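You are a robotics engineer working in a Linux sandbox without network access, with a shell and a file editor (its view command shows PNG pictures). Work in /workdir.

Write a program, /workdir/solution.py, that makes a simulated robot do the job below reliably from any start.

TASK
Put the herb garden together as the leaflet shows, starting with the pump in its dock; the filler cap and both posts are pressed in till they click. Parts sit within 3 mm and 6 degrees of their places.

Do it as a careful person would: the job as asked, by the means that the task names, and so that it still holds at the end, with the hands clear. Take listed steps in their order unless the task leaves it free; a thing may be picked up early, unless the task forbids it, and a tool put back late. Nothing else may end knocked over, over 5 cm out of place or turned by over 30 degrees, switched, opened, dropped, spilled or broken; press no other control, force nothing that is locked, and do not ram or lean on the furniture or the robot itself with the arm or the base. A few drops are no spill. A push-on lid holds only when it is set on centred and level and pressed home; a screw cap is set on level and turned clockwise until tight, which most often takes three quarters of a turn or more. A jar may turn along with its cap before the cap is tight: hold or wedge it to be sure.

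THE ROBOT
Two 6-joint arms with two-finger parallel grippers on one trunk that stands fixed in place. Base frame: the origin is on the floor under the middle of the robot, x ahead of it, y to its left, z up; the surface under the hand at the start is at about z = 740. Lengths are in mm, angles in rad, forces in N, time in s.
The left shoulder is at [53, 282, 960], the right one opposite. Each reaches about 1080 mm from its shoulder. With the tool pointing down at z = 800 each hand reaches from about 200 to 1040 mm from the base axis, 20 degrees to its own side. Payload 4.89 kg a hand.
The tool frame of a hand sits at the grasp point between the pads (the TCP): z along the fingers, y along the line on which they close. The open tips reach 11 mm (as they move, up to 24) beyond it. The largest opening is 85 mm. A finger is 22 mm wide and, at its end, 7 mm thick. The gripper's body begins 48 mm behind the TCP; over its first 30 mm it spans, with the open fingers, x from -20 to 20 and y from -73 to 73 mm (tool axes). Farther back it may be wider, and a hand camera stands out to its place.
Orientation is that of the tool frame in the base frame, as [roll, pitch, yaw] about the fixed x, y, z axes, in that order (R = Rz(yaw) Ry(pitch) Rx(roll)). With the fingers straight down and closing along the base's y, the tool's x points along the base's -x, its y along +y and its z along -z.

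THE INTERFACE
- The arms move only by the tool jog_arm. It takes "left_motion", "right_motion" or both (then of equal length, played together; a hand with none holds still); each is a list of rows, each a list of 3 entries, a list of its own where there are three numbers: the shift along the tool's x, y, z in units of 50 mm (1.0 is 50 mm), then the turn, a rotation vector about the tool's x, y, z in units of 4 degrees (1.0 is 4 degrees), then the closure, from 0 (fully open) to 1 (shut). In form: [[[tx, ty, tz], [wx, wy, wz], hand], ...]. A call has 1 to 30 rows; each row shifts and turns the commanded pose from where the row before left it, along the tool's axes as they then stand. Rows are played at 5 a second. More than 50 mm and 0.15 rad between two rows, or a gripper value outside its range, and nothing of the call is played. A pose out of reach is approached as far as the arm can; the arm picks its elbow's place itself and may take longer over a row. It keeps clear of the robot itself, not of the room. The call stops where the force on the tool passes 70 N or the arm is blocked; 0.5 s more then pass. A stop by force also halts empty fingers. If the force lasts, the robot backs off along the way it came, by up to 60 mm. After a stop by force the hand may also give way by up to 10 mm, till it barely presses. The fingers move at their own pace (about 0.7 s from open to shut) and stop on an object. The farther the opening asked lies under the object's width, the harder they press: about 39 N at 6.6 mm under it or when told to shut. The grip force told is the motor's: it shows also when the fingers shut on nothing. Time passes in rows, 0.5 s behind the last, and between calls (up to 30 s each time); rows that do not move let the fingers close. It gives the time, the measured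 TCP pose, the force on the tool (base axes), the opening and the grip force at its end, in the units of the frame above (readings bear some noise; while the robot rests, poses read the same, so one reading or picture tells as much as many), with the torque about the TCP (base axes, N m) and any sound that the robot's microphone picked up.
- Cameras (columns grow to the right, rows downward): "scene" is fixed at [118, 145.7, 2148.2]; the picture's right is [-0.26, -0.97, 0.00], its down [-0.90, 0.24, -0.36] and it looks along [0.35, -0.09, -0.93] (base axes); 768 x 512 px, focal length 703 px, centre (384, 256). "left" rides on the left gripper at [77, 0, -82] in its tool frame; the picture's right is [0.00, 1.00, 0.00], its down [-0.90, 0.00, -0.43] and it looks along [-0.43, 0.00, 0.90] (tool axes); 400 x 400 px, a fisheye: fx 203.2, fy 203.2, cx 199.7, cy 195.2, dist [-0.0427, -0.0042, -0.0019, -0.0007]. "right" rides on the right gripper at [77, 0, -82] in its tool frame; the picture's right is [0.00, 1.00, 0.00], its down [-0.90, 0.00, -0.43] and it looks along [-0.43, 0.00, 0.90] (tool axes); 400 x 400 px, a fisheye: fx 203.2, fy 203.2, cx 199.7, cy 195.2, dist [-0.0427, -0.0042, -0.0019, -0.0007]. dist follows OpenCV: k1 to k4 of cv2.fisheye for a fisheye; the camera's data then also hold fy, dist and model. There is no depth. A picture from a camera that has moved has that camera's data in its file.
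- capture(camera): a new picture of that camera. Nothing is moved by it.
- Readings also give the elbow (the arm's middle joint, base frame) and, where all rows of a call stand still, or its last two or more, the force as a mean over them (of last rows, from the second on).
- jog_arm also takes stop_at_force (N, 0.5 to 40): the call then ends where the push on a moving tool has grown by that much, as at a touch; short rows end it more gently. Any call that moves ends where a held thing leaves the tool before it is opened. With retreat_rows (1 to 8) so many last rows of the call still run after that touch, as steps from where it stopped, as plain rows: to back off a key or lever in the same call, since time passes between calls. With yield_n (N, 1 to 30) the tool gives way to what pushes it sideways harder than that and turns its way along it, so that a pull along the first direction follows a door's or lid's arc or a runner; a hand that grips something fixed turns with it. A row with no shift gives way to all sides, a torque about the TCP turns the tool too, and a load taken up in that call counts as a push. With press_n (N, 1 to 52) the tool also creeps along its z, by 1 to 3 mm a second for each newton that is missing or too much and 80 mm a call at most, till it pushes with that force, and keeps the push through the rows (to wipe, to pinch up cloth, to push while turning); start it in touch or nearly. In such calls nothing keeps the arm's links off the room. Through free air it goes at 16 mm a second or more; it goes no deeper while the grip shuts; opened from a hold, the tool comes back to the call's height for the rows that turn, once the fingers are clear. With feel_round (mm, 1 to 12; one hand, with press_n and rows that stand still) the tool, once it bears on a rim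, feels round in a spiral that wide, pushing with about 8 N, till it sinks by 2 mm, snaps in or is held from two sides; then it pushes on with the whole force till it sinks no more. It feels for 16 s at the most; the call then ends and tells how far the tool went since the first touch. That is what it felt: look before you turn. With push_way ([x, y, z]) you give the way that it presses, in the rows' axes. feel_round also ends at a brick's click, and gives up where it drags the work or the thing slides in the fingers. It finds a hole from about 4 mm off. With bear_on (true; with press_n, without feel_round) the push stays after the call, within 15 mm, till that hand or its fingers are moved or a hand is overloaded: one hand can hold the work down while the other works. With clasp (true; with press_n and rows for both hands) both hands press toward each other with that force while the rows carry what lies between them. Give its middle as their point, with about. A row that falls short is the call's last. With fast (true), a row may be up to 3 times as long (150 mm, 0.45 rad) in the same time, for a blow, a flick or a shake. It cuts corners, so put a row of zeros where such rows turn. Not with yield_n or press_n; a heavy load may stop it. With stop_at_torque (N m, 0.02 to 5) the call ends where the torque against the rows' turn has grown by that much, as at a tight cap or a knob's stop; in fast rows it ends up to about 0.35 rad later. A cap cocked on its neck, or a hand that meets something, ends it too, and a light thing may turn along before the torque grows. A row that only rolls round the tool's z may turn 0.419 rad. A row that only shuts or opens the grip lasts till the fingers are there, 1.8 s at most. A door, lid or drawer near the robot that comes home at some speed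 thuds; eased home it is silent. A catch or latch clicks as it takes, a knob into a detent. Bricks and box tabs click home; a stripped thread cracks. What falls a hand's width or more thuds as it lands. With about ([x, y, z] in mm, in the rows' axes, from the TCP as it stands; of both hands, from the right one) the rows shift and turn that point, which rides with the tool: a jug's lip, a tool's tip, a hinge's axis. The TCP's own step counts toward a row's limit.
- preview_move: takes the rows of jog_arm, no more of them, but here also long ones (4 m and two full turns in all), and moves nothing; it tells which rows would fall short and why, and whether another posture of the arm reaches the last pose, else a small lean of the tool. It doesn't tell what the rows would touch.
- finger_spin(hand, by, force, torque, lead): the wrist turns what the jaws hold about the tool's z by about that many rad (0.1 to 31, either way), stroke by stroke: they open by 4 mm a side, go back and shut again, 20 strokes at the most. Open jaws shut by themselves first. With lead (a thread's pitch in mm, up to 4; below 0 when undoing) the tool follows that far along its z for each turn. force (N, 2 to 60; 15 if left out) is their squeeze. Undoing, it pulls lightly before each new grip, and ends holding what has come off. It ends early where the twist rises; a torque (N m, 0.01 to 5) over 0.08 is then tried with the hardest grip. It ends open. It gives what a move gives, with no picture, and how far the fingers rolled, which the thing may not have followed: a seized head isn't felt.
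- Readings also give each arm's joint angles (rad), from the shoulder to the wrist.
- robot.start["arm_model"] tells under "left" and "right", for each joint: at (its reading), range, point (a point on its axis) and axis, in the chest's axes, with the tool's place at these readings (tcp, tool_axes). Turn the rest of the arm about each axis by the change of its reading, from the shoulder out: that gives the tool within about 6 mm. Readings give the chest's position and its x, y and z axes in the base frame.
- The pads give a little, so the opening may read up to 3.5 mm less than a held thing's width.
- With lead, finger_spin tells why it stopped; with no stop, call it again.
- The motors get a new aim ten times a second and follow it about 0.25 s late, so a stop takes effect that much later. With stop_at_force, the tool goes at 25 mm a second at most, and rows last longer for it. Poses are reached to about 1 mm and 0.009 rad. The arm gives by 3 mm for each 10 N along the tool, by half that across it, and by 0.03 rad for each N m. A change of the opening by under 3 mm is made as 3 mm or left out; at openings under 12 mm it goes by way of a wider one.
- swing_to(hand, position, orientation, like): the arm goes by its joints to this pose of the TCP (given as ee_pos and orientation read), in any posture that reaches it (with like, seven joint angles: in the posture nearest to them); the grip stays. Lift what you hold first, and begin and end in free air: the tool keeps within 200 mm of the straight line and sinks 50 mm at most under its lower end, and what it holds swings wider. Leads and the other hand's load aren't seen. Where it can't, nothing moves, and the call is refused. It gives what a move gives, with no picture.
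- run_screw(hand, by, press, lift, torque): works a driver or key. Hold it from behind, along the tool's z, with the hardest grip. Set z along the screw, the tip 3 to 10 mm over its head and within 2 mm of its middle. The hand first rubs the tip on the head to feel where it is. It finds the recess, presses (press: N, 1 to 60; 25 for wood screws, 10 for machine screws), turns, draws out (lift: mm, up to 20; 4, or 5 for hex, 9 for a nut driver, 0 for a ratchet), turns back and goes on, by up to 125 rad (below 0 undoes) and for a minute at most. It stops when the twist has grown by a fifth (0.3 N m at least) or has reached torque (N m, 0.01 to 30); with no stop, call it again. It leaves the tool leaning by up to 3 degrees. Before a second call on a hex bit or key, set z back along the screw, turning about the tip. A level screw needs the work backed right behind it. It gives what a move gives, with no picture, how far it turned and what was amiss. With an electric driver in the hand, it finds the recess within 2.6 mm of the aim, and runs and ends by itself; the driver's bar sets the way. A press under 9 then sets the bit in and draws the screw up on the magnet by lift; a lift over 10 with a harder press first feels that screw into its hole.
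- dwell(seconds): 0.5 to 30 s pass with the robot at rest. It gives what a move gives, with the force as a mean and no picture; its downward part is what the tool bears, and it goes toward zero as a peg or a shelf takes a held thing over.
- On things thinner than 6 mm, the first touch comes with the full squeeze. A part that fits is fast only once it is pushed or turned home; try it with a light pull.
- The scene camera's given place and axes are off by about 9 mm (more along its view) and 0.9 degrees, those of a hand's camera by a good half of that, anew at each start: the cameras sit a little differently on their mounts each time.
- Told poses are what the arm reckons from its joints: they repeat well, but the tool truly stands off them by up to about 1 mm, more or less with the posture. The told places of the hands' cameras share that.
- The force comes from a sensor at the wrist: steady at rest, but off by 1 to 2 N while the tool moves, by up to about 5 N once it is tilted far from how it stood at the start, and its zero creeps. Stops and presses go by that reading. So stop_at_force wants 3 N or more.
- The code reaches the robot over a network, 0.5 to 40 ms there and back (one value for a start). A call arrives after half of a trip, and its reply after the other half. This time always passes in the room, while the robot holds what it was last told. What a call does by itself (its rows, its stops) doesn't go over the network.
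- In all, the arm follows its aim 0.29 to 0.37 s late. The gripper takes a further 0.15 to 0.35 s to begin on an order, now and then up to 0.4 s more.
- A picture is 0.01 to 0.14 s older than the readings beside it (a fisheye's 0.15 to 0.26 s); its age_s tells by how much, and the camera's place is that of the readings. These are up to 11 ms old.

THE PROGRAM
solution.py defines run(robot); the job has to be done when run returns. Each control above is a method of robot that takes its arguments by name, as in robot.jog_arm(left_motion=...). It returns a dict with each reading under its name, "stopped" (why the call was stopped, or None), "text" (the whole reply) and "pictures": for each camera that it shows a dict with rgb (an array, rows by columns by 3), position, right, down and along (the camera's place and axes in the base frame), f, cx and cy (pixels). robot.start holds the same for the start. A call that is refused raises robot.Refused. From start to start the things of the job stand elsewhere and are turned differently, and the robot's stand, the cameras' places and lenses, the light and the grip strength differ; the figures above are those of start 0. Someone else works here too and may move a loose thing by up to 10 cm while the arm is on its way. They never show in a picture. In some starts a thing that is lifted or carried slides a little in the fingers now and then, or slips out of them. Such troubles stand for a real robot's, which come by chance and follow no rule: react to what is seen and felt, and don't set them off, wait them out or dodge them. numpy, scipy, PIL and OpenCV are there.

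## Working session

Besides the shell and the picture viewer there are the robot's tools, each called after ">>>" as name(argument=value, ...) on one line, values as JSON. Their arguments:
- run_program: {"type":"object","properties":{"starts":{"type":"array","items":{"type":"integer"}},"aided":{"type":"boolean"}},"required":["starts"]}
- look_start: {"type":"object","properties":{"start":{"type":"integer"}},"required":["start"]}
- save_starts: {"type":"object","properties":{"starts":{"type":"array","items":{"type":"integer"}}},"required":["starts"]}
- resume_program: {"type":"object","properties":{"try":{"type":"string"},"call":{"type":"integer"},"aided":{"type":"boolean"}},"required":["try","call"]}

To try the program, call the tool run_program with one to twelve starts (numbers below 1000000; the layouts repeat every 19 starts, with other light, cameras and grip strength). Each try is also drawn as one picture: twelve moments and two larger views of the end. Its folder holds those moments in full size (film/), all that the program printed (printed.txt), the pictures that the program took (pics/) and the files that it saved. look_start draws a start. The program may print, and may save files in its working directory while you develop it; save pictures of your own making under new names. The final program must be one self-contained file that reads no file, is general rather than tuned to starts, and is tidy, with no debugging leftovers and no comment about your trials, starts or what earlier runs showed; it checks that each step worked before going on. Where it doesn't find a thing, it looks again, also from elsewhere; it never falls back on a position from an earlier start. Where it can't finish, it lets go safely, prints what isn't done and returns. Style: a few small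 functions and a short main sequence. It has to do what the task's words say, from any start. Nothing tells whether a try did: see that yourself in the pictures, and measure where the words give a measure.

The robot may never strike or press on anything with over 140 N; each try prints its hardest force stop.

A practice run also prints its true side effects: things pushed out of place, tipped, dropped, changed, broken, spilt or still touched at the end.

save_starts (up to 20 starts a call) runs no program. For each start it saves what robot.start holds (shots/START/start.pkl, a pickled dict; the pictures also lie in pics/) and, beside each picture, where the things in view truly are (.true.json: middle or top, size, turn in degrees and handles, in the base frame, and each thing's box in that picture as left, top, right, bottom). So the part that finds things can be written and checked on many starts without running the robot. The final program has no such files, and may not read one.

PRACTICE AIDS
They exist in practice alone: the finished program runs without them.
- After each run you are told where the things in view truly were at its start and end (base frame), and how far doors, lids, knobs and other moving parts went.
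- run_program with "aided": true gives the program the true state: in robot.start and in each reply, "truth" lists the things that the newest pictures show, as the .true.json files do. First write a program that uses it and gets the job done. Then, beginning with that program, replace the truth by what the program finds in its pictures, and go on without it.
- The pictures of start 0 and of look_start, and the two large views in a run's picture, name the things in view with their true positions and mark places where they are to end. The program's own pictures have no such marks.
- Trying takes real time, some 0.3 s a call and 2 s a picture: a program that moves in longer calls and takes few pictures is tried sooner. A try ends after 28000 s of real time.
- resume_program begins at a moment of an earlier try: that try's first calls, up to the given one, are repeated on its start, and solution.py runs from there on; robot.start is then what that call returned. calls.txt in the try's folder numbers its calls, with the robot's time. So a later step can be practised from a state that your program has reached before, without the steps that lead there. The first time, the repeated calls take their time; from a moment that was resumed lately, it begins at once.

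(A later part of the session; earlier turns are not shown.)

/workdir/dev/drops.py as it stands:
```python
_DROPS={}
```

```bash
cd /workdir && sed -n 900,1472p solution.py | head -c 29500
```

```text
            under = solid & (beside(local, body) < 0)
            heights[under] = heights[under].clip(thing.pose[2, 3] + body[4])
    return heights[x, y]


def resting(kind, poses, things):
    """The poses, raised or lowered till the part just touches the ground."""
    points = carry(poses, np.vstack([thinned(kind.shape, 60 + 20000 // len(poses))[:, :3], kind.hollow * UP]))
    return raised(poses, (ground(points, things) - points[..., 2]).max(1))


def centred(kind, poses):
    """The poses of parts that have their middle at the given ones."""
    return poses @ frame(z=-kind.height / 2)


def scatter(kind, around, span, things, count):
    """Random poses in which a part that fell near the given one may have come to rest: standing, lying or leaning."""
    x, y, yaw = RANDOM.normal(size=(3, count)) * np.array([[span], [span], [15 if kind.large else 180]])
    tilt = np.choose(RANDOM.integers(6, size=count), [0, 90, 90, 180, *RANDOM.random((2, count)) * [[90], [180]]])
    toward = RANDOM.choice(kind.turns if kind.round else [0, 90, 180, 270], count)
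    poses = frame(*middle(kind, around)) @ frame(x, y, 0, numbers(around)[3] + yaw + toward, tilt) @ frame(yaw=-toward)
    poses = np.vstack([resting(kind, some, things) for some in np.array_split(centred(kind, poses), count // 6000)])
    return poses[poses[:, 2, 3] < TABLE + 250]


def turned_over(kind, pose):
    """Other poses about the same middle, in which the part may look much the same."""
    if not kind.round:
        centre = frame(z=kind.bodies[0][4] / 2)
        sides = frame(yaw=(0, 0, 0, 90, 180, 270), pitch=(0, 180, 90, 90, 90, 90))[:, None] @ frame(yaw=(0, 90))
        return pose @ centre @ np.vstack([*sides, frame(yaw=(30, 60, 120, 150))]) @ inv(centre)
    swung = frame(yaw=range(45, 360, 45)) @ frame(0, 0, 0, *numbers(pose)[3:])
    return centred(kind, frame(*middle(kind, pose)) @ np.vstack([swung, ANY_WAY]))


def likeliest(found):
    return max(found, key=lambda entry: entry[0])


@cache
def lying(kind):
    """The tilt at which a round part lies on a table."""
    tilts = np.arange(60, 121)
    return tilts[carry(centred(kind, frame(pitch=tilts)), kind.shape[:, :3])[..., 2].min(1).argmax()]


def settled(kind, pose):
    """The pose turned about the part's middle to the nearest way in which it rests on a level surface."""
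    if kind.round:
        x, y, _ = axis = pose[:3, 2]
        tilt = min((0, lying(kind), 180), key=lambda tilt: abs(tilt - angle(axis, UP)))
        return centred(kind, frame(*middle(kind, pose), np.degrees(np.arctan2(y, x)), tilt))
    lowest, turn = pose[:3, abs(pose[2, :3]).argmax()], frame()
    turn[:3, :3] = Rotation.align_vectors(UP * np.sign(lowest[2]), lowest)[0].as_matrix()
    return frame(*middle(kind, pose)) @ turn @ frame(*-middle(kind, pose)) @ pose


def refine(kind, pose, views):
    """Matches and poses of a part that is roughly at the pose and may be tilted; a settled pose is favoured."""
    rough = climb(kind.shape, pose, views, slack(kind, 5, 5, 500 / max(kind.size, kind.height / 2, 40)))
    found = [(rough, -0.07), (fit(kind.shape, rough, views, slack(kind, 3, 3, 4)), 0)]
    level = settled(kind, rough)
    if angle(level[:3, 2], rough[:3, 2]) < 30:
        turns = (abs(level[2, 2::-1]) > 0.5) * (not kind.round, 1, 1)
        found.append((fit(kind.shape, level, views, 3 * np.r_[1, 1, 1, turns]), 0.06))
    return [(score(kind.shape, pose, views) + bonus, pose) for pose, bonus in found]


def doubt(kind, pose, things):
    """What is taken off the match of a part that would not rest on anything at this pose, or would not lie flat there."""
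    nearby = resting(kind, frame(*combinations((-3, 0, 3), (-3, 0, 3))) @ pose, things)
    points = carry(pose, np.vstack([kind.shape[:, :3], kind.hollow * UP]))
    flat = angle(settled(kind, pose)[:3, 2], pose[:3, 2]) < 0.5
    propped = flat and points[:, 2].min() - np.median(ground(points, things)) > 3
    return 0.02 * np.clip(abs(nearby[:, 2, 3] - pose[2, 3]).min() - 2, 0, 8) + 0.07 * propped


def hunt(kind, seeds, seats, views, things):
    """The match and pose of the likeliest part, from rough seeds and from seats that it may have fallen into."""
    def rated(poses):
        found = [entry for pose in poses for entry in refine(kind, pose, views)]
        return [(value - doubt(kind, pose, things), pose) for value, pose in found if value > 0.2 and apart(kind, pose, things)]

    alike = [thing for thing in things if thing.kind.grip and not thing.kind.large and thing.kind.colour == kind.colour]
    tank = next(thing for thing in things if thing.kind is TANK)
    views = [view.without([thing.points for thing in alike], tank.pose @ TANK_RIM) for view in views]
    found = rated(peaks(kind.shape, seeds, views, 5, 20, 12))
    if found:
        found += rated(turned_over(kind, likeliest(found)[1]))
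    found += [entry for looks, seat in seats for entry in refine(looks, seat, views) if offset(kind, entry[1], seat) < 16]
    return likeliest([(0, None), *found])

# ---------------------------------------------------------------- the work

PROBES = sorted(zip(*combinations(1.2 * np.arange(-3, 4), 1.2 * np.arange(-2, 3))),
                key=lambda shift: np.hypot(0.8 * shift[0], shift[1]))[:17]  # the shifts with which a seat is felt for


class Bench:
    """The hands and what they have seen of the work place."""

    def __init__(self, robot):
        self.robot = robot
        self.left, self.right = self.hands = Hand(robot, 'left'), Hand(robot, 'right')
        self.things, self.bases = [], {}
        self.before = None  # the fixed camera's picture from before the present step, once the work place is explored
        self.fresh = False  # whether nothing has been put in since the garden was last looked over

    def obstacles(self, *left_out):
        return [thing for thing in self.things if thing.lost is None and thing not in left_out]

    def hazards(self, *left_out):
        """The obstacles, and the lost things where they may have come to rest: on a seat, or under where they were lost."""
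        things, maybe = self.obstacles(*left_out), []
        for thing in self.things:
            if thing.lost is not None:
                seats = [self.seat(step) for step in self.open_steps()[:1] if step.kind is thing.kind]
                below = resting(thing.kind, thing.lost[None], things)
                maybe += [Thing(thing.kind, raised(pose, 25)) for pose in [*seats, *below]]
        return things + maybe

    def neighbours(self, thing, within):
        """The loose parts that come that near to the thing."""
        loose = [other for other in self.obstacles(thing) if other.kind.grip and not other.step]
        return [other for other in loose if clearances([other], thing.points) < within]

    def covered(self, thing):
        """Whether a large loose part may hide the thing."""
        return any(other.kind.large for other in self.neighbours(thing, 50))

    def open_steps(self):
        return [step for step in STEPS if not any(thing.step is step for thing in self.things)]

    def mate(self, step):
        return self.bases[step.base].pose @ step.place

    def seat(self, step):
        return raised(self.mate(step), step.height)

    def park(self, hand):
        if gap(hand.aim, hand.rest) > 10:
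            hand.move(*route(hand, hand.rest, self.hazards()), hand.rest)

    def travel(self, hand, *stops):
        """Brings the other hand out of the way and this one through the stops."""
        self.park(self.left if hand is self.right else self.right)
        hand.move(*route(hand, stops[0], self.hazards(hand.held)), *stops)

    def overview(self):
        """A picture of the fixed camera, with both hands out of the way."""
        for hand in self.hands:
            self.park(hand)
        return self.robot.capture(camera='scene')['pictures']['scene']

    def look_from(self, hand, x, y, z, yaw):
        """A view from this place, or from the nearest one toward the hand's rest that is free."""
        poses = frame(*np.linspace((x, y, z), hand.rest[:3, 3], 30).T, yaw) @ DOWN
        hand.opening = 85
        self.travel(hand, poses[np.argmin(risk(hand, poses, 85, self.obstacles(), 10).clip(12))])
        return hand.look()

    def look_at(self, hand, spot, distance, side=UP, like=DOWN):
        hand.opening = 85
        self.travel(hand, viewpoint(hand, spot, distance, side, like, self.hazards()))
        return hand.look()

    def look_around(self, spot, distance, screens=()):
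        """Views of the spot from three sides, by the nearer hand, and steeper where the screens are in the way."""
        hand, views = self.left if spot[1] > self.bases[ROOM].pose[1, 3] else self.right, []
        for yaw in RANDOM.uniform(-30, 30) + np.array([60, 180, 300]):
            sides = frame(yaw=yaw, pitch=(28, 16, 4))[:, :3, 2]
            sights = spot + sides[:, None] * np.arange(25, 120, 4)[:, None]
            room = clearances(screens, sights).min(1) if screens else np.zeros(3)
            views.append(self.look_at(hand, spot, distance, sides[np.argmax(room.clip(None, 16) + (4, 2, 0))]))
        return views

    def locate(self, hand, shape, pose, spread, tool):
        """The pose of a shape that is expected at the given one, from a close view; None where it is not there."""
        size, points = abs(shape[:, :2]).max(), carry(pose, shape[:, :3])
        view = self.look_at(hand, np.r_[points.mean(0)[:2], points[:, 2].max()], max(125, 1.3 * size), like=tool)
        found = fit(shape, pose, [view], spread)
        return found if score(shape, found, [view]) > SEEN else None

    # ------------------------------------------------------------ taking stock

    def calibrate(self, hand, thing, height):
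        """Finds how the camera really sits on the hand, from views of a large part."""
        spots = [(thing.pose @ frame(along))[:2, 3] for along in (60, 0, -60)]
        yaws, mount = (-100, 5, 100) if hand is self.left else (-90, 15, 110), hand.mount
        views = [self.look_from(hand, *spot, height, yaw) for spot, yaw in zip(spots, yaws)]
        views.append(self.look_from(hand, *spots[1], height + 100, -20 * hand.out))
        pose = fit(thing.kind.shape, thing.pose, views, slack(thing.kind, 8),
                   mount_spread=(6, 6, 10, 0.6, 0.6, 0.6), reaches=(14, 9, 6, 4, 2.5, 1.5, 1.5))
        if score(thing.kind.shape, pose, views) < SEEN:
            hand.mount = mount
            raise Trouble(f'the {hand.side} camera does not see the {thing.kind.name} clearly')
        thing.pose = pose
        return views

    def survey(self, hand, x, y):
        """Finds the tray near this place and the parts on and about it."""
        height, wanted, views = 1010 if hand is self.left else 950, LOOSE_PARTS[hand.side], []
        for spots in ([(-110, -30, 0), (0, -10, 60), (90, -30, -25)], [(110, 20, 20), (-20, 50, -60), (-170, 30, 30)]):
            views += [self.look_from(hand, x + dx, y + hand.out * dy, height, hand.out * yaw) for dx, dy, yaw in spots]
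            trays, found = search(TRAYS[hand.side], views, frame(x, y, TABLE), (120, 120)), []
            holders = [tray.pose @ place for tray in trays for place in tray.kind.holders]
            for kind, count in wanted.items():
                found += search(kind, views, frame(x, y, TRAY), (260, 210), count, self.things + found, holders * kind.round)
            if trays and sum(score(thing.kind.shape, thing.pose, views) > SURE for thing in found) == sum(wanted.values()):
                break
        for thing in found:
            on_tray = all(beside(carry(inv(tray.pose), thing.pose[None, :3, 3]), tray.kind.bodies[0]) < 0 for tray in trays)
            thing.pose[2, 3] = TRAY if on_tray else TABLE
            thing.pose = fit(thing.kind.shape, thing.pose, views, slack(thing.kind, 3))
        for kind, count in wanted.items():
            missing = count - sum(thing.kind is kind for thing in found)
            found += [Thing(kind, frame(x, y, TRAY), lost=frame(x, y, TRAY)) for _ in range(missing)]
        self.things += found + trays

    def explore(self):
        """Finds the tank and the deck, calibrates both cameras on them and surveys the trays."""
        self.right.move(self.right.rest)
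        views = []
        for x, y in ((700, 150), (820, 250), (600, 50), (600, 350)):
            self.left.move(frame(x, y, 1060) @ DOWN)
            views.append(self.left.look())
            decks = search(DECK, views, frame(780, 250, TRAY), (220, 250))
            tanks = search(TANK, views, frame(820, 0, TABLE, -90), (220, 220))
            if decks and tanks:
                break
        else:
            raise Trouble('the tank or the deck was not found')
        behind = tanks[0].pose @ frame(0, 183, roll=-27.5)
        room, leaflet = Thing(ROOM, raised(tanks[0].pose, -TABLE)), Thing(LEAFLET, behind)
        tank, deck, *_ = self.things = [*tanks, *decks, room, leaflet]
        self.bases = {thing.kind: thing for thing in self.things}
        self.calibrate(self.left, deck, 870)
        tank.pose = fit(TANK.shape, tank.pose, views, slack(TANK, 8), reaches=(9, 6, 4, 2.5))
        room.pose = raised(tank.pose, -TABLE)
        self.left.gains = balance(views, carry(tank.pose, TANK_FLOOR))
        self.survey(self.left, *deck.pose[:2, 3] + (0, 140))
        views = self.calibrate(self.right, tank, 890)
        self.right.gains = balance(views, carry(tank.pose, TANK_FLOOR))
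        behind = climb(LEAFLET.shape, behind, views, np.array([35, 35, 0, 4, 2, 1]))
        leaflet.pose = fit(LEAFLET.shape, behind, views, slack(LEAFLET, 6, 0, 2))
        self.survey(self.right, *tank.pose[:2, 3] + (-20, -330))
        self.before = self.overview()

    def inspect(self):
        """Finds the garden anew and checks that the parts on top are still in their seats."""
        for thing in self.things:
            if thing.lost is not None and thing.kind.large:
                self.find(thing)
        seated = [thing for thing in self.things if thing.step]
        base = self.bases[DECK if self.bases[DECK].step else TANK]
        outline = Kind(base.kind.name, PLATE if base.step else TANK.shape, base.kind.bodies)
        views = self.look_around(base.pose[:3, 3], 280)
        found = search(outline, views, base.pose, (120, 120), holders=[base.pose])
        if not found:
            if self.covered(base):
                return
            raise Trouble(f'the {base.kind.name} was not found')
        shift = found[0].pose @ inv(base.pose)
        for thing in [self.bases[TANK], *seated]:
            thing.pose = shift @ thing.pose
        for thing in seated:  # the other kinds sit too deep to be knocked out
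            if thing.kind in (PUMP, DOME) and thing.step.base is base.kind and not self.covered(thing):
                verify(thing, views)

    def examine(self, kind, pose, seats):
        """The match and pose of a part at about this pose, from close views, which also check its neighbours."""
        others = self.obstacles()
        self.things.append(Thing(kind, pose))
        try:
            views = self.look_around(middle(kind, pose), max(150, 1.4 * kind.size, kind.height), others)
        finally:
            self.things.pop()
        for other in self.neighbours(Thing(kind, pose), 30):
            if not other.kind.large and not other.examined:
                verify(other, views)
        others = self.obstacles()
        return hunt(kind, np.vstack([[pose], scatter(kind, pose, 9, others, 18000)]), seats, views, others)

    def leads(self, thing):
        """The poses near which a lost thing may be, by what has changed on the table."""
        spots = changes(self.before, self.overview(), TRAY + 30)
        x, y, _ = carry(inv(self.bases[ROOM].pose), spots).T
        shifts = (spots - middle(thing.kind, thing.lost))[(abs(x) < 620) & (abs(y) < 300)]
        return [frame(*shift) @ thing.lost for shift in sorted(shifts, key=norm)[:3]]

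    def find(self, thing):
        """Looks for a lost thing: where something has changed, about where it was lost and about where it last stood."""
        kind, others, best = thing.kind, self.obstacles(), (SEEN, None)
        seats = [(kind, thing.pose)] + [(step.looks, self.seat(step)) for step in self.open_steps() if step.kind is kind]
        searches = [(near, 50, 260) for near in [*self.leads(thing), thing.lost]]
        searches += [(thing.lost, 140, 400), (thing.pose, 140, 400)]
        for near, span, distance in searches:
            views = self.look_around(np.r_[middle(kind, near)[:2], TRAY + 30], distance)
            value, pose = hunt(kind, scatter(kind, near, span, others, 60000), seats, views, others)
            if value > 0.8 * SEEN:
                best = likeliest([best, self.examine(kind, pose, seats)])
            if best[0] > SURE:
                break
        if best[1] is None:
            raise Trouble(f'the {kind.name} was not found')
        thing.pose, thing.lost, thing.examined = best[1], None, True

    def find_all(self):
        while lost := [thing for thing in self.things if thing.lost is not None]:
            self.find(lost[0])

    def take_stock(self):
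        if self.before:
            self.inspect()
        else:
            self.explore()
        self.find_all()
        self.fresh = True

    # ------------------------------------------------------------ handling

    def take(self, thing, way):
        """Grips the thing and lifts it."""
        kind, hand, grasp = thing.kind, way.hand, way.grasp
        pose = self.locate(hand, kind.shape, thing.pose, slack(kind, 2), thing.pose @ grasp)
        if pose is not None and gap(pose, thing.pose) < 6:
            thing.pose = pose
        elif not thing.examined:
            thing.lost = thing.pose
            raise Trouble(f'the {kind.name} is not where it was')
        tool = thing.pose @ grasp
        thing.tried.append(tool)
        hand.opening = opening = thing.opening(way.grip)
        above = withdrawn(tool, headroom(thing, tool, opening))
        self.travel(hand, raised(above, 20), above)
        thing.lost, thing.examined = thing.pose, False
        if hand.creep(tool, 4, 5) and gap(hand.pose, tool) > 3:
            raise Trouble(f'the fingers met something beside the {kind.name}')
        hand.grip(0)
        if not 0.7 * way.grip.width < hand.width < opening - 5:
            raise Trouble(f'the fingers did not get the {kind.name}')
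        x, _, z, _, pitch, _ = numbers(inv(hand.pose) @ tool)
        hand.held, hand.hold, hand.span = thing, frame(x, 0, z, pitch=pitch) @ inv(grasp), hand.width
        thing.lost = None
        hand.move(overhead(hand.aim, kind))

    def lower(self, hand, target, play):
        """Lowers what is held to the target; where it lands on a rim, tries again a little aside."""
        kind, heading = hand.held.kind, frame(yaw=numbers(target)[3])
        height = kind.entry + 8
        for x, y in PROBES:
            aim = frame(*(heading @ frame(x, y))[:3, 3]) @ target
            hand.move(raised(hand.aim, target[2, 3] + height - hand.aim[2, 3]), raised(aim, height))
            error = (aim @ hand.hold - hand.pose @ hand.hold)[:2, 3]
            hand.creep(frame(*error * (norm(error) > 0.5), -7) @ aim, 1.5, 9)
            height = hand.pose[2, 3] - target[2, 3]
            if height < play or hand.clicked:
                return
            height += min(kind.entry, 14) + 2
        raise Trouble(f'the {kind.name} does not go into its seat')

    def put(self, way, goal, into_seat):
        """Sets the held thing down at the goal and lets go; gives the tool's pose there."""
        hand = way.hand
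        thing, kind = hand.held, hand.held.kind
        target = release(hand, kind, way.grip, hand.hold, goal, self.obstacles(thing))
        self.travel(hand, overhead(target, kind), raised(target, kind.entry + 15))
        hand.clicked = False
        self.lower(hand, target, kind.play if into_seat else np.inf)
        if into_seat and kind.clicks and not hand.clicked:
            hand.creep(raised(hand.aim, -20), 1.5, 25)
        placed = Thing(kind, target @ hand.hold)
        hand.held, thing.lost = None, placed.pose
        hand.grip(placed.opening(way.grip))
        hand.move(withdrawn(hand.aim, headroom(placed, hand.aim, hand.opening) + 15))
        hand.grip(0)
        if hand.width > 7:
            hand.held, hand.span, thing.lost = thing, hand.width, None
            raise Trouble(f'the {kind.name} stayed in the fingers')
        thing.pose, thing.lost, thing.tried = placed.pose, None, []
        return target

    def push_home(self, thing, goal):
        """Presses on the thing's top with the shut finger tips, and checks by touch that it is home."""
        kind = thing.kind
        top = np.r_[middle(kind, thing.pose)[:2], goal[2, 3] + kind.height]
        cost, hand, (target,) = touch(self.hands, [top], self.obstacles(thing))
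        if cost < BLOCKED:
            hand.opening, hand.clicked = 0, False
            self.travel(hand, raised(target, 40), raised(target, 15))
            hand.creep(raised(target, -5 - kind.push / 2), 1, kind.push)
            home = hand.clicked or abs(hand.pose[2, 3] - target[2, 3]) < 3
            hand.move(raised(target, 40))
        if cost >= BLOCKED or not home:
            thing.lost = thing.pose
            raise Trouble(f'the {kind.name} does not go home')

    def set_aside(self, thing):
        """Takes away the small part that is most in the way of gripping the thing, and tells whether there was one."""
        least, best = 0.9 * tightness(self.hands, thing, self.obstacles(thing)), None
        for other in self.neighbours(thing, 50):
            cost = tightness(self.hands, thing, self.obstacles(thing, other))
            if cost < least and not other.kind.large:
                spots = [spot for rest in other.kind.rests[:2] for spot in self.spots(other, rest)]
                start, *ends = (Site(self.hands, Thing(other.kind, pose), other.kind.grips, self.obstacles(other))
                                for pose in [other.pose, *spots[:6]])
                ways = [Way(), *(plan(start, end) for end in ends)]
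                way = min(ways, key=lambda way: way.cost + 50 * (way.grip is not other.kind.grip))
                if way.hand:
                    least, best = cost, (other, way)
        if best:
            self.relay(*best)
        return bool(best)

    def nudge(self, thing):
        """Shifts the thing, or the light bar next to it, to where there is more room, and tells whether there was a way to."""
        least, best = max(BLOCKED, 0.8 * tightness(self.hands, thing, self.obstacles(thing))), None
        for part in [thing] + [other for other in self.neighbours(thing, 25) if other.kind is BAR]:
            others = self.obstacles(part, thing)
            for pose, points, doubt in nudges(part, self.obstacles(part)):
                cost, hand, tools = touch(self.hands, points, others)
                if cost < BLOCKED:
                    moved = Thing(part.kind, pose)
                    cost += tightness(self.hands, *((moved, others) if part is thing else (thing, others + [moved])))
                    cost += doubt + RANDOM.uniform(0, 40 * (thing.stuck - 1))
                    if cost < least:
                        least, best = cost, (part, pose, hand, tools)
        if best:
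            part, pose, hand, (start, _, end) = best
            hand.opening = 0
            self.travel(hand, raised(start, 60), raised(start, 25))
            thing.lost, part.lost = thing.pose, pose
            if hand.creep(start, 1.5, 4):
                hand.play(hand.path([end @ inv(start) @ hand.aim], 6), press_n=4, push_way=list(-hand.aim[2, :3]))
            else:
                hand.creep(end, 4, 5)
            hand.move(raised(hand.aim, 60))
        return bool(best)

    def spots(self, thing, rest):
        """Free places before the tank where the thing can rest like this."""
        kind, others = thing.kind, self.obstacles(thing)
        x, yaw = combinations((0, -70, 70), (0, 90, 180, 270) if abs(rest[2, 2]) < 0.9 else (0,) if kind.round else (0, 90))
        poses = resting(kind, centred(kind, self.bases[ROOM].pose @ frame(x, -150, TABLE, yaw) @ rest), [])
        free = [pose for pose in poses if clearances(others, carry(raised(pose, 3), kind.shape[:, :3])).min() > 2]
        return [pose for pose in free if offset(kind, thing.pose, pose) > 10]

    def next_way(self, thing, goal):
        """The way to the goal or to a free spot from which that is easier, by the usual grip if it will do."""
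        kind, others = thing.kind, self.obstacles(thing)
        spots = [self.spots(thing, rest) for rest in kind.rests]
        way = journey(self.hands, thing, goal, spots[:1], [kind.grip], others)
        if way.cost > 120 and kind.righting:
            way = journey(self.hands, thing, goal, spots, kind.grips, others)
        if not way.hand:
            thing.stuck += 1
            if not (self.set_aside(thing) or self.nudge(thing)):
                thing.lost = thing.pose
            raise Trouble(f'no hand could bring the {kind.name} to its seat')
        return way

    def relay(self, thing, way):
        """Takes the thing to a spot on the table."""
        self.take(thing, way)
        self.put(way, way.goal, False)
        if way.grip is not thing.kind.grip:
            thing.lost = thing.pose
            self.find_all()

    def approach(self, thing, goal):
        """Sets the thing down on the way as often as it takes, and gives the last way, which leads to the goal."""
        for _ in range(5):
            way = self.next_way(thing, goal)
            if way.goal is goal:
                return way
            self.relay(thing, way)
        raise Trouble(f'the {thing.kind.name} could not be turned the right way')

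    def bring(self, thing, step):
        """Brings the thing into the step's seat, and tells whether it clicked."""
        kind, goal = thing.kind, self.seat(step)
        way = self.approach(thing, goal)
        hand, tool = way.hand, release(way.hand, kind, way.grip, inv(way.grasp), goal, self.obstacles(thing))
        mate = self.locate(hand, step.mate, self.mate(step), slack(kind, 2), tool)
        if mate is not None:
            goal = raised(mate, step.height)
        elif not self.fresh:
            raise Trouble(f'the seat of the {kind.name} does not show')
        self.take(thing, way)
        tool = self.put(way, goal, True)
        if not kind.push:
            spread = slack(kind, 2, 2, 1) if kind.large else slack(kind, 2)
            pose = self.locate(hand, step.looks.shape, thing.pose, spread, tool)
            if pose is None or offset(kind, pose, goal) > 4:
                thing.lost = thing.pose
                raise Trouble(f'the {kind.name} does not sit right')
            thing.pose = pose
        return hand.clicked

    def install(self, step):
        """Does one step of the leaflet with the loose part that suits best."""
        kind, goal = step.kind, self.seat(step)
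        loose = [thing for thing in self.things if thing.kind is kind and not thing.step]
        thing = min(loose, key=lambda thing: (gap(thing.pose, goal) > 20, thing.stuck, not thing.astray, thing.pose[0, 3]))
        clicked = offset(kind, thing.pose, goal) > 4 and self.bring(thing, step)
        if kind.push and not clicked:
            self.push_home(thing, goal)
        thing.step, self.fresh = step, False
        for other in self.things:
            other.examined = False
        if kind is DECK:
            thing.pose = frame(*numbers(thing.pose)[:2], goal[2, 3], numbers(thing.pose)[3])
            self.calibrate(self.right, thing, 900)
        self.before = self.overview()

    def refuge(self, hand):
        """The tool pose that has the held thing back at its place or, if it did not stand well there, on a free spot."""
        thing, tools = hand.held, hand.held.tried[-1:]
        if thing.astray:
            for spot in self.spots(thing, thing.kind.rests[0]):
                tools.extend(spot @ frame(yaw=thing.kind.turns) @ inv(hand.hold))
        costs = risk(hand, np.array(tools), hand.width + 10, self.obstacles(thing))
        return tools[np.argmin([200, *costs[1:]])]

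    def set_down(self, hand):
        """Lowers the held thing at its refuge or, failing that, where the hand is."""
        thing, tool = hand.held, self.refuge(hand)
        with suppress(Trouble):
            hand.move(overhead(hand.aim, thing.kind))
            self.travel(hand, overhead(tool, thing.kind), raised(tool, thing.kind.entry + 15))
        if hand.held:
            with suppress(Trouble):
                hand.creep(raised(hand.aim, TABLE - hand.aim[2, 3]), 3, 8)
            thing.lost, hand.held = hand.pose @ hand.hold, None

    def let_go(self, hand):
        """Sets down what the hand holds, and gets the hand clear."""
        if hand.held:
            self.set_down(hand)
            if risk(hand, hand.pose[None], 85, self.obstacles())[0] < BLOCKED:
                hand.opening = 85
        if gap(hand.aim, hand.rest) > 10:
            with suppress(Trouble):
                hand.grip(max(hand.opening, hand.width + 10))
                hand.move(raised(hand.aim, max(60, 900 - hand.aim[2, 3])))


def headroom(thing, tool, opening):
    """How far the tool has to rise for the finger tips to be clear above the thing."""
    top = carry(thing.pose, thing.kind.shape[:
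```

```bash
cd /workdir && cmp solution.py tmp/final_027.py && echo same; ls runs/028_start718 runs/028_start718/film; ls runs/028_start718/pics | wc -l; head -5 runs/028_start718/calls.txt; tail -60 solution.py
```

```text
same
runs/028_start718:
calls.txt
film
film.png
pics
printed.txt
solution.py

runs/028_start718/film:
00_0s.png
01_138s.png
02_269s.png
03_543s.png
04_770s.png
05_1064s.png
06_1385s.png
07_1815s.png
08_2033s.png
09_2471s.png
10_2853s.png
11_3231s.png
674
1 2.0 s jog_arm
2 3.4 s jog_arm
3 3.4 s capture
4 10.8 s jog_arm
5 10.8 s capture
            self.calibrate(self.right, thing, 900)
        self.before = self.overview()

    def refuge(self, hand):
        """The tool pose that has the held thing back at its place or, if it did not stand well there, on a free spot."""
        thing, tools = hand.held, hand.held.tried[-1:]
        if thing.astray:
            for spot in self.spots(thing, thing.kind.rests[0]):
                tools.extend(spot @ frame(yaw=thing.kind.turns) @ inv(hand.hold))
        costs = risk(hand, np.array(tools), hand.width + 10, self.obstacles(thing))
        return tools[np.argmin([200, *costs[1:]])]

    def set_down(self, hand):
        """Lowers the held thing at its refuge or, failing that, where the hand is."""
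        thing, tool = hand.held, self.refuge(hand)
        with suppress(Trouble):
            hand.move(overhead(hand.aim, thing.kind))
            self.travel(hand, overhead(tool, thing.kind), raised(tool, thing.kind.entry + 15))
        if hand.held:
            with suppress(Trouble):
                hand.creep(raised(hand.aim, TABLE - hand.aim[2, 3]), 3, 8)
            thing.lost, hand.held = hand.pose @ hand.hold, None

    def let_go(self, hand):
        """Sets down what the hand holds, and gets the hand clear."""
        if hand.held:
            self.set_down(hand)
            if risk(hand, hand.pose[None], 85, self.obstacles())[0] < BLOCKED:
                hand.opening = 85
        if gap(hand.aim, hand.rest) > 10:
            with suppress(Trouble):
                hand.grip(max(hand.opening, hand.width + 10))
                hand.move(raised(hand.aim, max(60, 900 - hand.aim[2, 3])))


def headroom(thing, tool, opening):
    """How far the tool has to rise for the finger tips to be clear above the thing."""
    top = carry(thing.pose, thing.kind.shape[:, :3] * (1, 1, thing.kind.height / thing.kind.shape[:, 2].max()))[:, 2].max()
    balls = gripper(opening)
    return top + 12 - (carry(tool, balls[:, :3])[:, 2] - balls[:, 3]).min()


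def run(robot):
    bench, setbacks = Bench(robot), Counter()
    while setbacks.total() < 40 and setbacks[len(bench.open_steps())] < 10:
        try:
            bench.take_stock()
            for step in bench.open_steps():
                bench.install(step)
            break
        except Trouble as trouble:
            print(f'Looking again, as {trouble}.')
            setbacks[len(bench.open_steps())] += 1
            for hand in bench.hands:
                bench.let_go(hand)
    for hand in bench.hands:
        with suppress(Trouble):
            bench.park(hand)
    for step in bench.open_steps():
        print(f'Not done: the {step.kind.name} is not in its place.')
```

View /workdir/runs/028_start718/film.png

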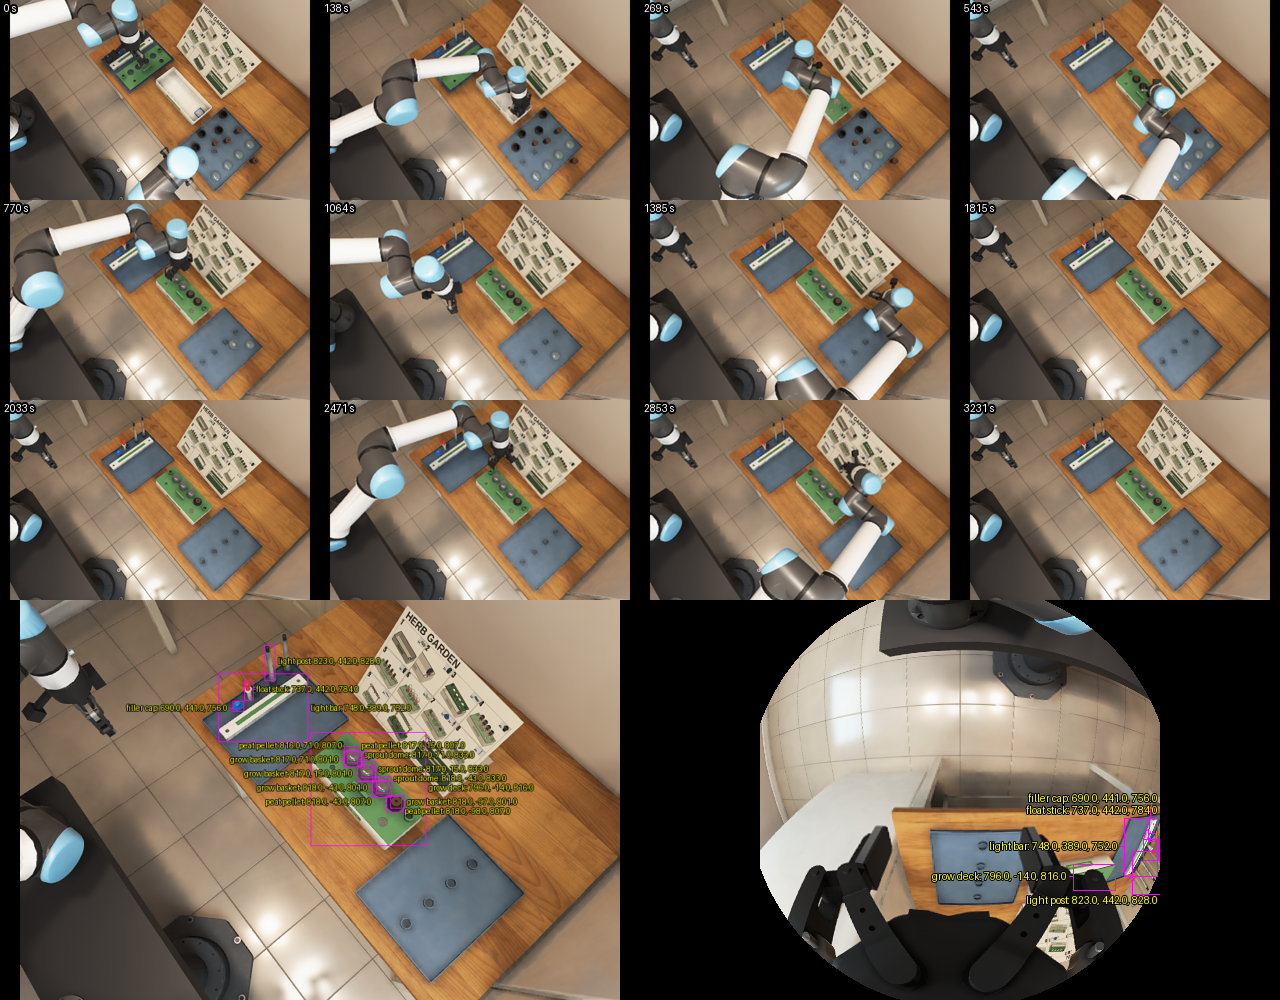

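```bash
cd /workdir; ls dev; cat dev/mk.sh
```

```text
base0.py
c1.py
c2.py
c3.py
c4.py
cal.pkl
ck.py
close.pkl
col.py
collect.py
domecol.pkl
dr.py
drops.py
e1.py
e2.py
e3.py
e4.py
ed.py
fit1.py
fit2.py
fit3.py
found.pkl
l1.py
l2.py
mk.sh
mkdrops.py
mkset.py
mkstuck.py
off.py
prof.py
pumps.pkl
room.py
s1.py
sfm.py
shapes.py
stuck.pkl
sum.py
surveys.pkl
sv.py
sv1.py
sv2.py
sv3.py
sv4.py
sv5.py
t1.py
t2.py
t3.py
t4.py
t5.py
t6.py
t7.py
t8.py
t9.py
tanks.pkl
tanks.py
trace.py
u1.py
u10.py
u11.py
u12.py
u13.py
u2.py
u3.py
u4.py
u5.py
u6.py
u7.py
u8.py
u9.py
v1.py
v3.py
v4.py
v5.py
v6.py
view.py
w1.py
w2.py
w3.py
w4.py
wide.pkl
x1.py
x2.py
x3.py
x4.py
y1.py
y2.py
z1.py
z2.py
z3.py
z4.py
z4.sh
z5.py
z5.sh
z6.py
z7.py
z8.py
z9.py
#!/bin/bash
# dev/mk.sh final | dev/mk.sh [steps to go on after a resumed one] ; practice drops come from dev/drops.py
cd /workdir; python - "$@" <<'Q'
import glob,sys
s='\n'.join(open(f).read() for f in sorted(glob.glob('src/*.py')))
if 'final' not in sys.argv: s=s.replace('] < 10:','] < 10+2*(_START in _DROPS):')
if 'final' not in sys.argv: s+=open('dev/trace.py').read()+f'_MORE={(sys.argv[1:] or [0])[0]}\n'+open('dev/drops.py').read()
open('solution.py','w').write(s); compile(s,'s','exec'); print(len(s.split('\n')),'lines')
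Q
```

```bash
cd /workdir && ls runs/028_start718/pics | grep scene | grep png | tr '\n' ' '; echo; awk '$2>560 && $2<860' runs/028_start718/calls.txt | tr '\n' ';' ; ls runs/028_start718/pics | grep png | sed -n 60,130p | tr '\n' ' '
```

```text
000_scene.png 044_scene.png 073_scene.png 106_scene.png 130_scene.png 151_scene.png 171_scene.png 191_scene.png 213_scene.png 233_scene.png 253_scene.png 272_scene.png 294_scene.png 316_scene.png 338_scene.png 367_scene.png 396_scene.png 460_scene.png 494_scene.png 509_scene.png 543_scene.png 598_scene.png 662_scene.png 723_scene.png 752_scene.png 810_scene.png 913_scene.png 960_scene.png 
217 562.5 s jog_arm;218 562.5 s capture;219 568.7 s jog_arm;220 568.7 s capture;221 572.8 s jog_arm;222 572.8 s capture;223 575.1 s jog_arm;224 577.3 s jog_arm;225 578.5 s jog_arm;226 580.0 s jog_arm;227 584.3 s jog_arm;228 585.7 s jog_arm;229 591.6 s jog_arm;230 592.8 s jog_arm;231 594.0 s jog_arm;232 595.4 s jog_arm;233 598.5 s jog_arm;234 598.5 s capture;235 604.4 s jog_arm;236 604.5 s capture;237 611.5 s jog_arm;238 612.7 s jog_arm;239 612.7 s capture;240 617.3 s jog_arm;241 617.3 s capture;242 621.8 s jog_arm;243 624.6 s jog_arm;244 626.4 s jog_arm;245 628.4 s jog_arm;246 634.6 s jog_arm;247 636.0 s jog_arm;248 640.6 s jog_arm;249 641.8 s jog_arm;250 643.2 s jog_arm;251 644.6 s jog_arm;252 650.1 s jog_arm;253 656.4 s jog_arm;254 660.9 s jog_arm;255 662.3 s jog_arm;256 667.3 s jog_arm;257 667.3 s capture;258 674.2 s jog_arm;259 675.4 s jog_arm;260 675.5 s capture;261 679.5 s jog_arm;262 679.5 s capture;263 685.4 s jog_arm;264 688.2 s jog_arm;265 690.2 s jog_arm;266 692.2 s jog_arm;267 697.6 s jog_arm;268 699.0 s jog_arm;269 703.3 s jog_arm;270 704.5 s jog_arm;271 705.9 s jog_arm;272 707.5 s jog_arm;273 712.9 s jog_arm;274 718.3 s jog_arm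;275 723.0 s jog_arm;276 724.3 s jog_arm;277 729.5 s jog_arm;278 729.6 s capture;279 737.4 s jog_arm;280 738.4 s jog_arm;281 738.4 s capture;282 743.1 s jog_arm;283 743.1 s capture;284 749.4 s jog_arm;285 752.2 s jog_arm;286 754.0 s jog_arm;287 756.0 s jog_arm;288 757.4 s jog_arm;289 758.8 s jog_arm;290 760.1 s jog_arm;291 764.2 s jog_arm;292 769.8 s jog_arm;293 769.8 s capture;294 773.8 s jog_arm;295 773.9 s capture;296 779.2 s jog_arm;297 779.2 s capture;298 786.3 s jog_arm;299 786.3 s capture;300 792.8 s jog_arm;301 792.8 s capture;302 796.7 s jog_arm;303 796.7 s capture;304 801.8 s jog_arm;305 801.8 s capture;306 818.5 s jog_arm;307 820.3 s jog_arm;308 820.3 s capture;309 826.0 s jog_arm;310 826.0 s capture;311 828.0 s jog_arm;312 828.0 s capture;313 840.9 s jog_arm;314 840.9 s capture;315 843.8 s jog_arm;316 846.6 s jog_arm;317 848.3 s jog_arm;318 850.3 s jog_arm;319 857.0 s jog_arm;320 858.4 s jog_arm;169_right.png 171_scene.png 173_right.png 175_right.png 188_right.png 191_scene.png 194_right.png 196_right.png 210_right.png 213_scene.png 216_right.png 218_right.png 231_right.png 233_scene.png 235_right.png 237_right.png 251_right.png 253_scene.png 255_right.png 257_right.png 270_right.png 272_scene.png 275_right.png 277_right.png 294_scene.png 297_right.png 299_right.png 316_scene.png 319_right.png 321_right.png 332_left.png 334_left.png 336_left.png 338_scene.png 340_right.png 342_right.png 344_right.png 347_right.png 349_right.png 352_right.png 354_right.png 367_scene.png 369_left.png 371_left.png 373_left.png 375_left.png 377_left.png 379_left.png 382_left.png 390_left.png 392_left.png 394_left.png 396_scene.png 398_right.png 400_right.png 402_right.png 404_right.png 406_right.png 408_right.png 411_left.png 414_left.png 416_left.png 419_right.png 421_right.png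 423_right.png 426_left.png 429_left.png 431_left.png 433_left.png 435_left.png 437_left.png 
```

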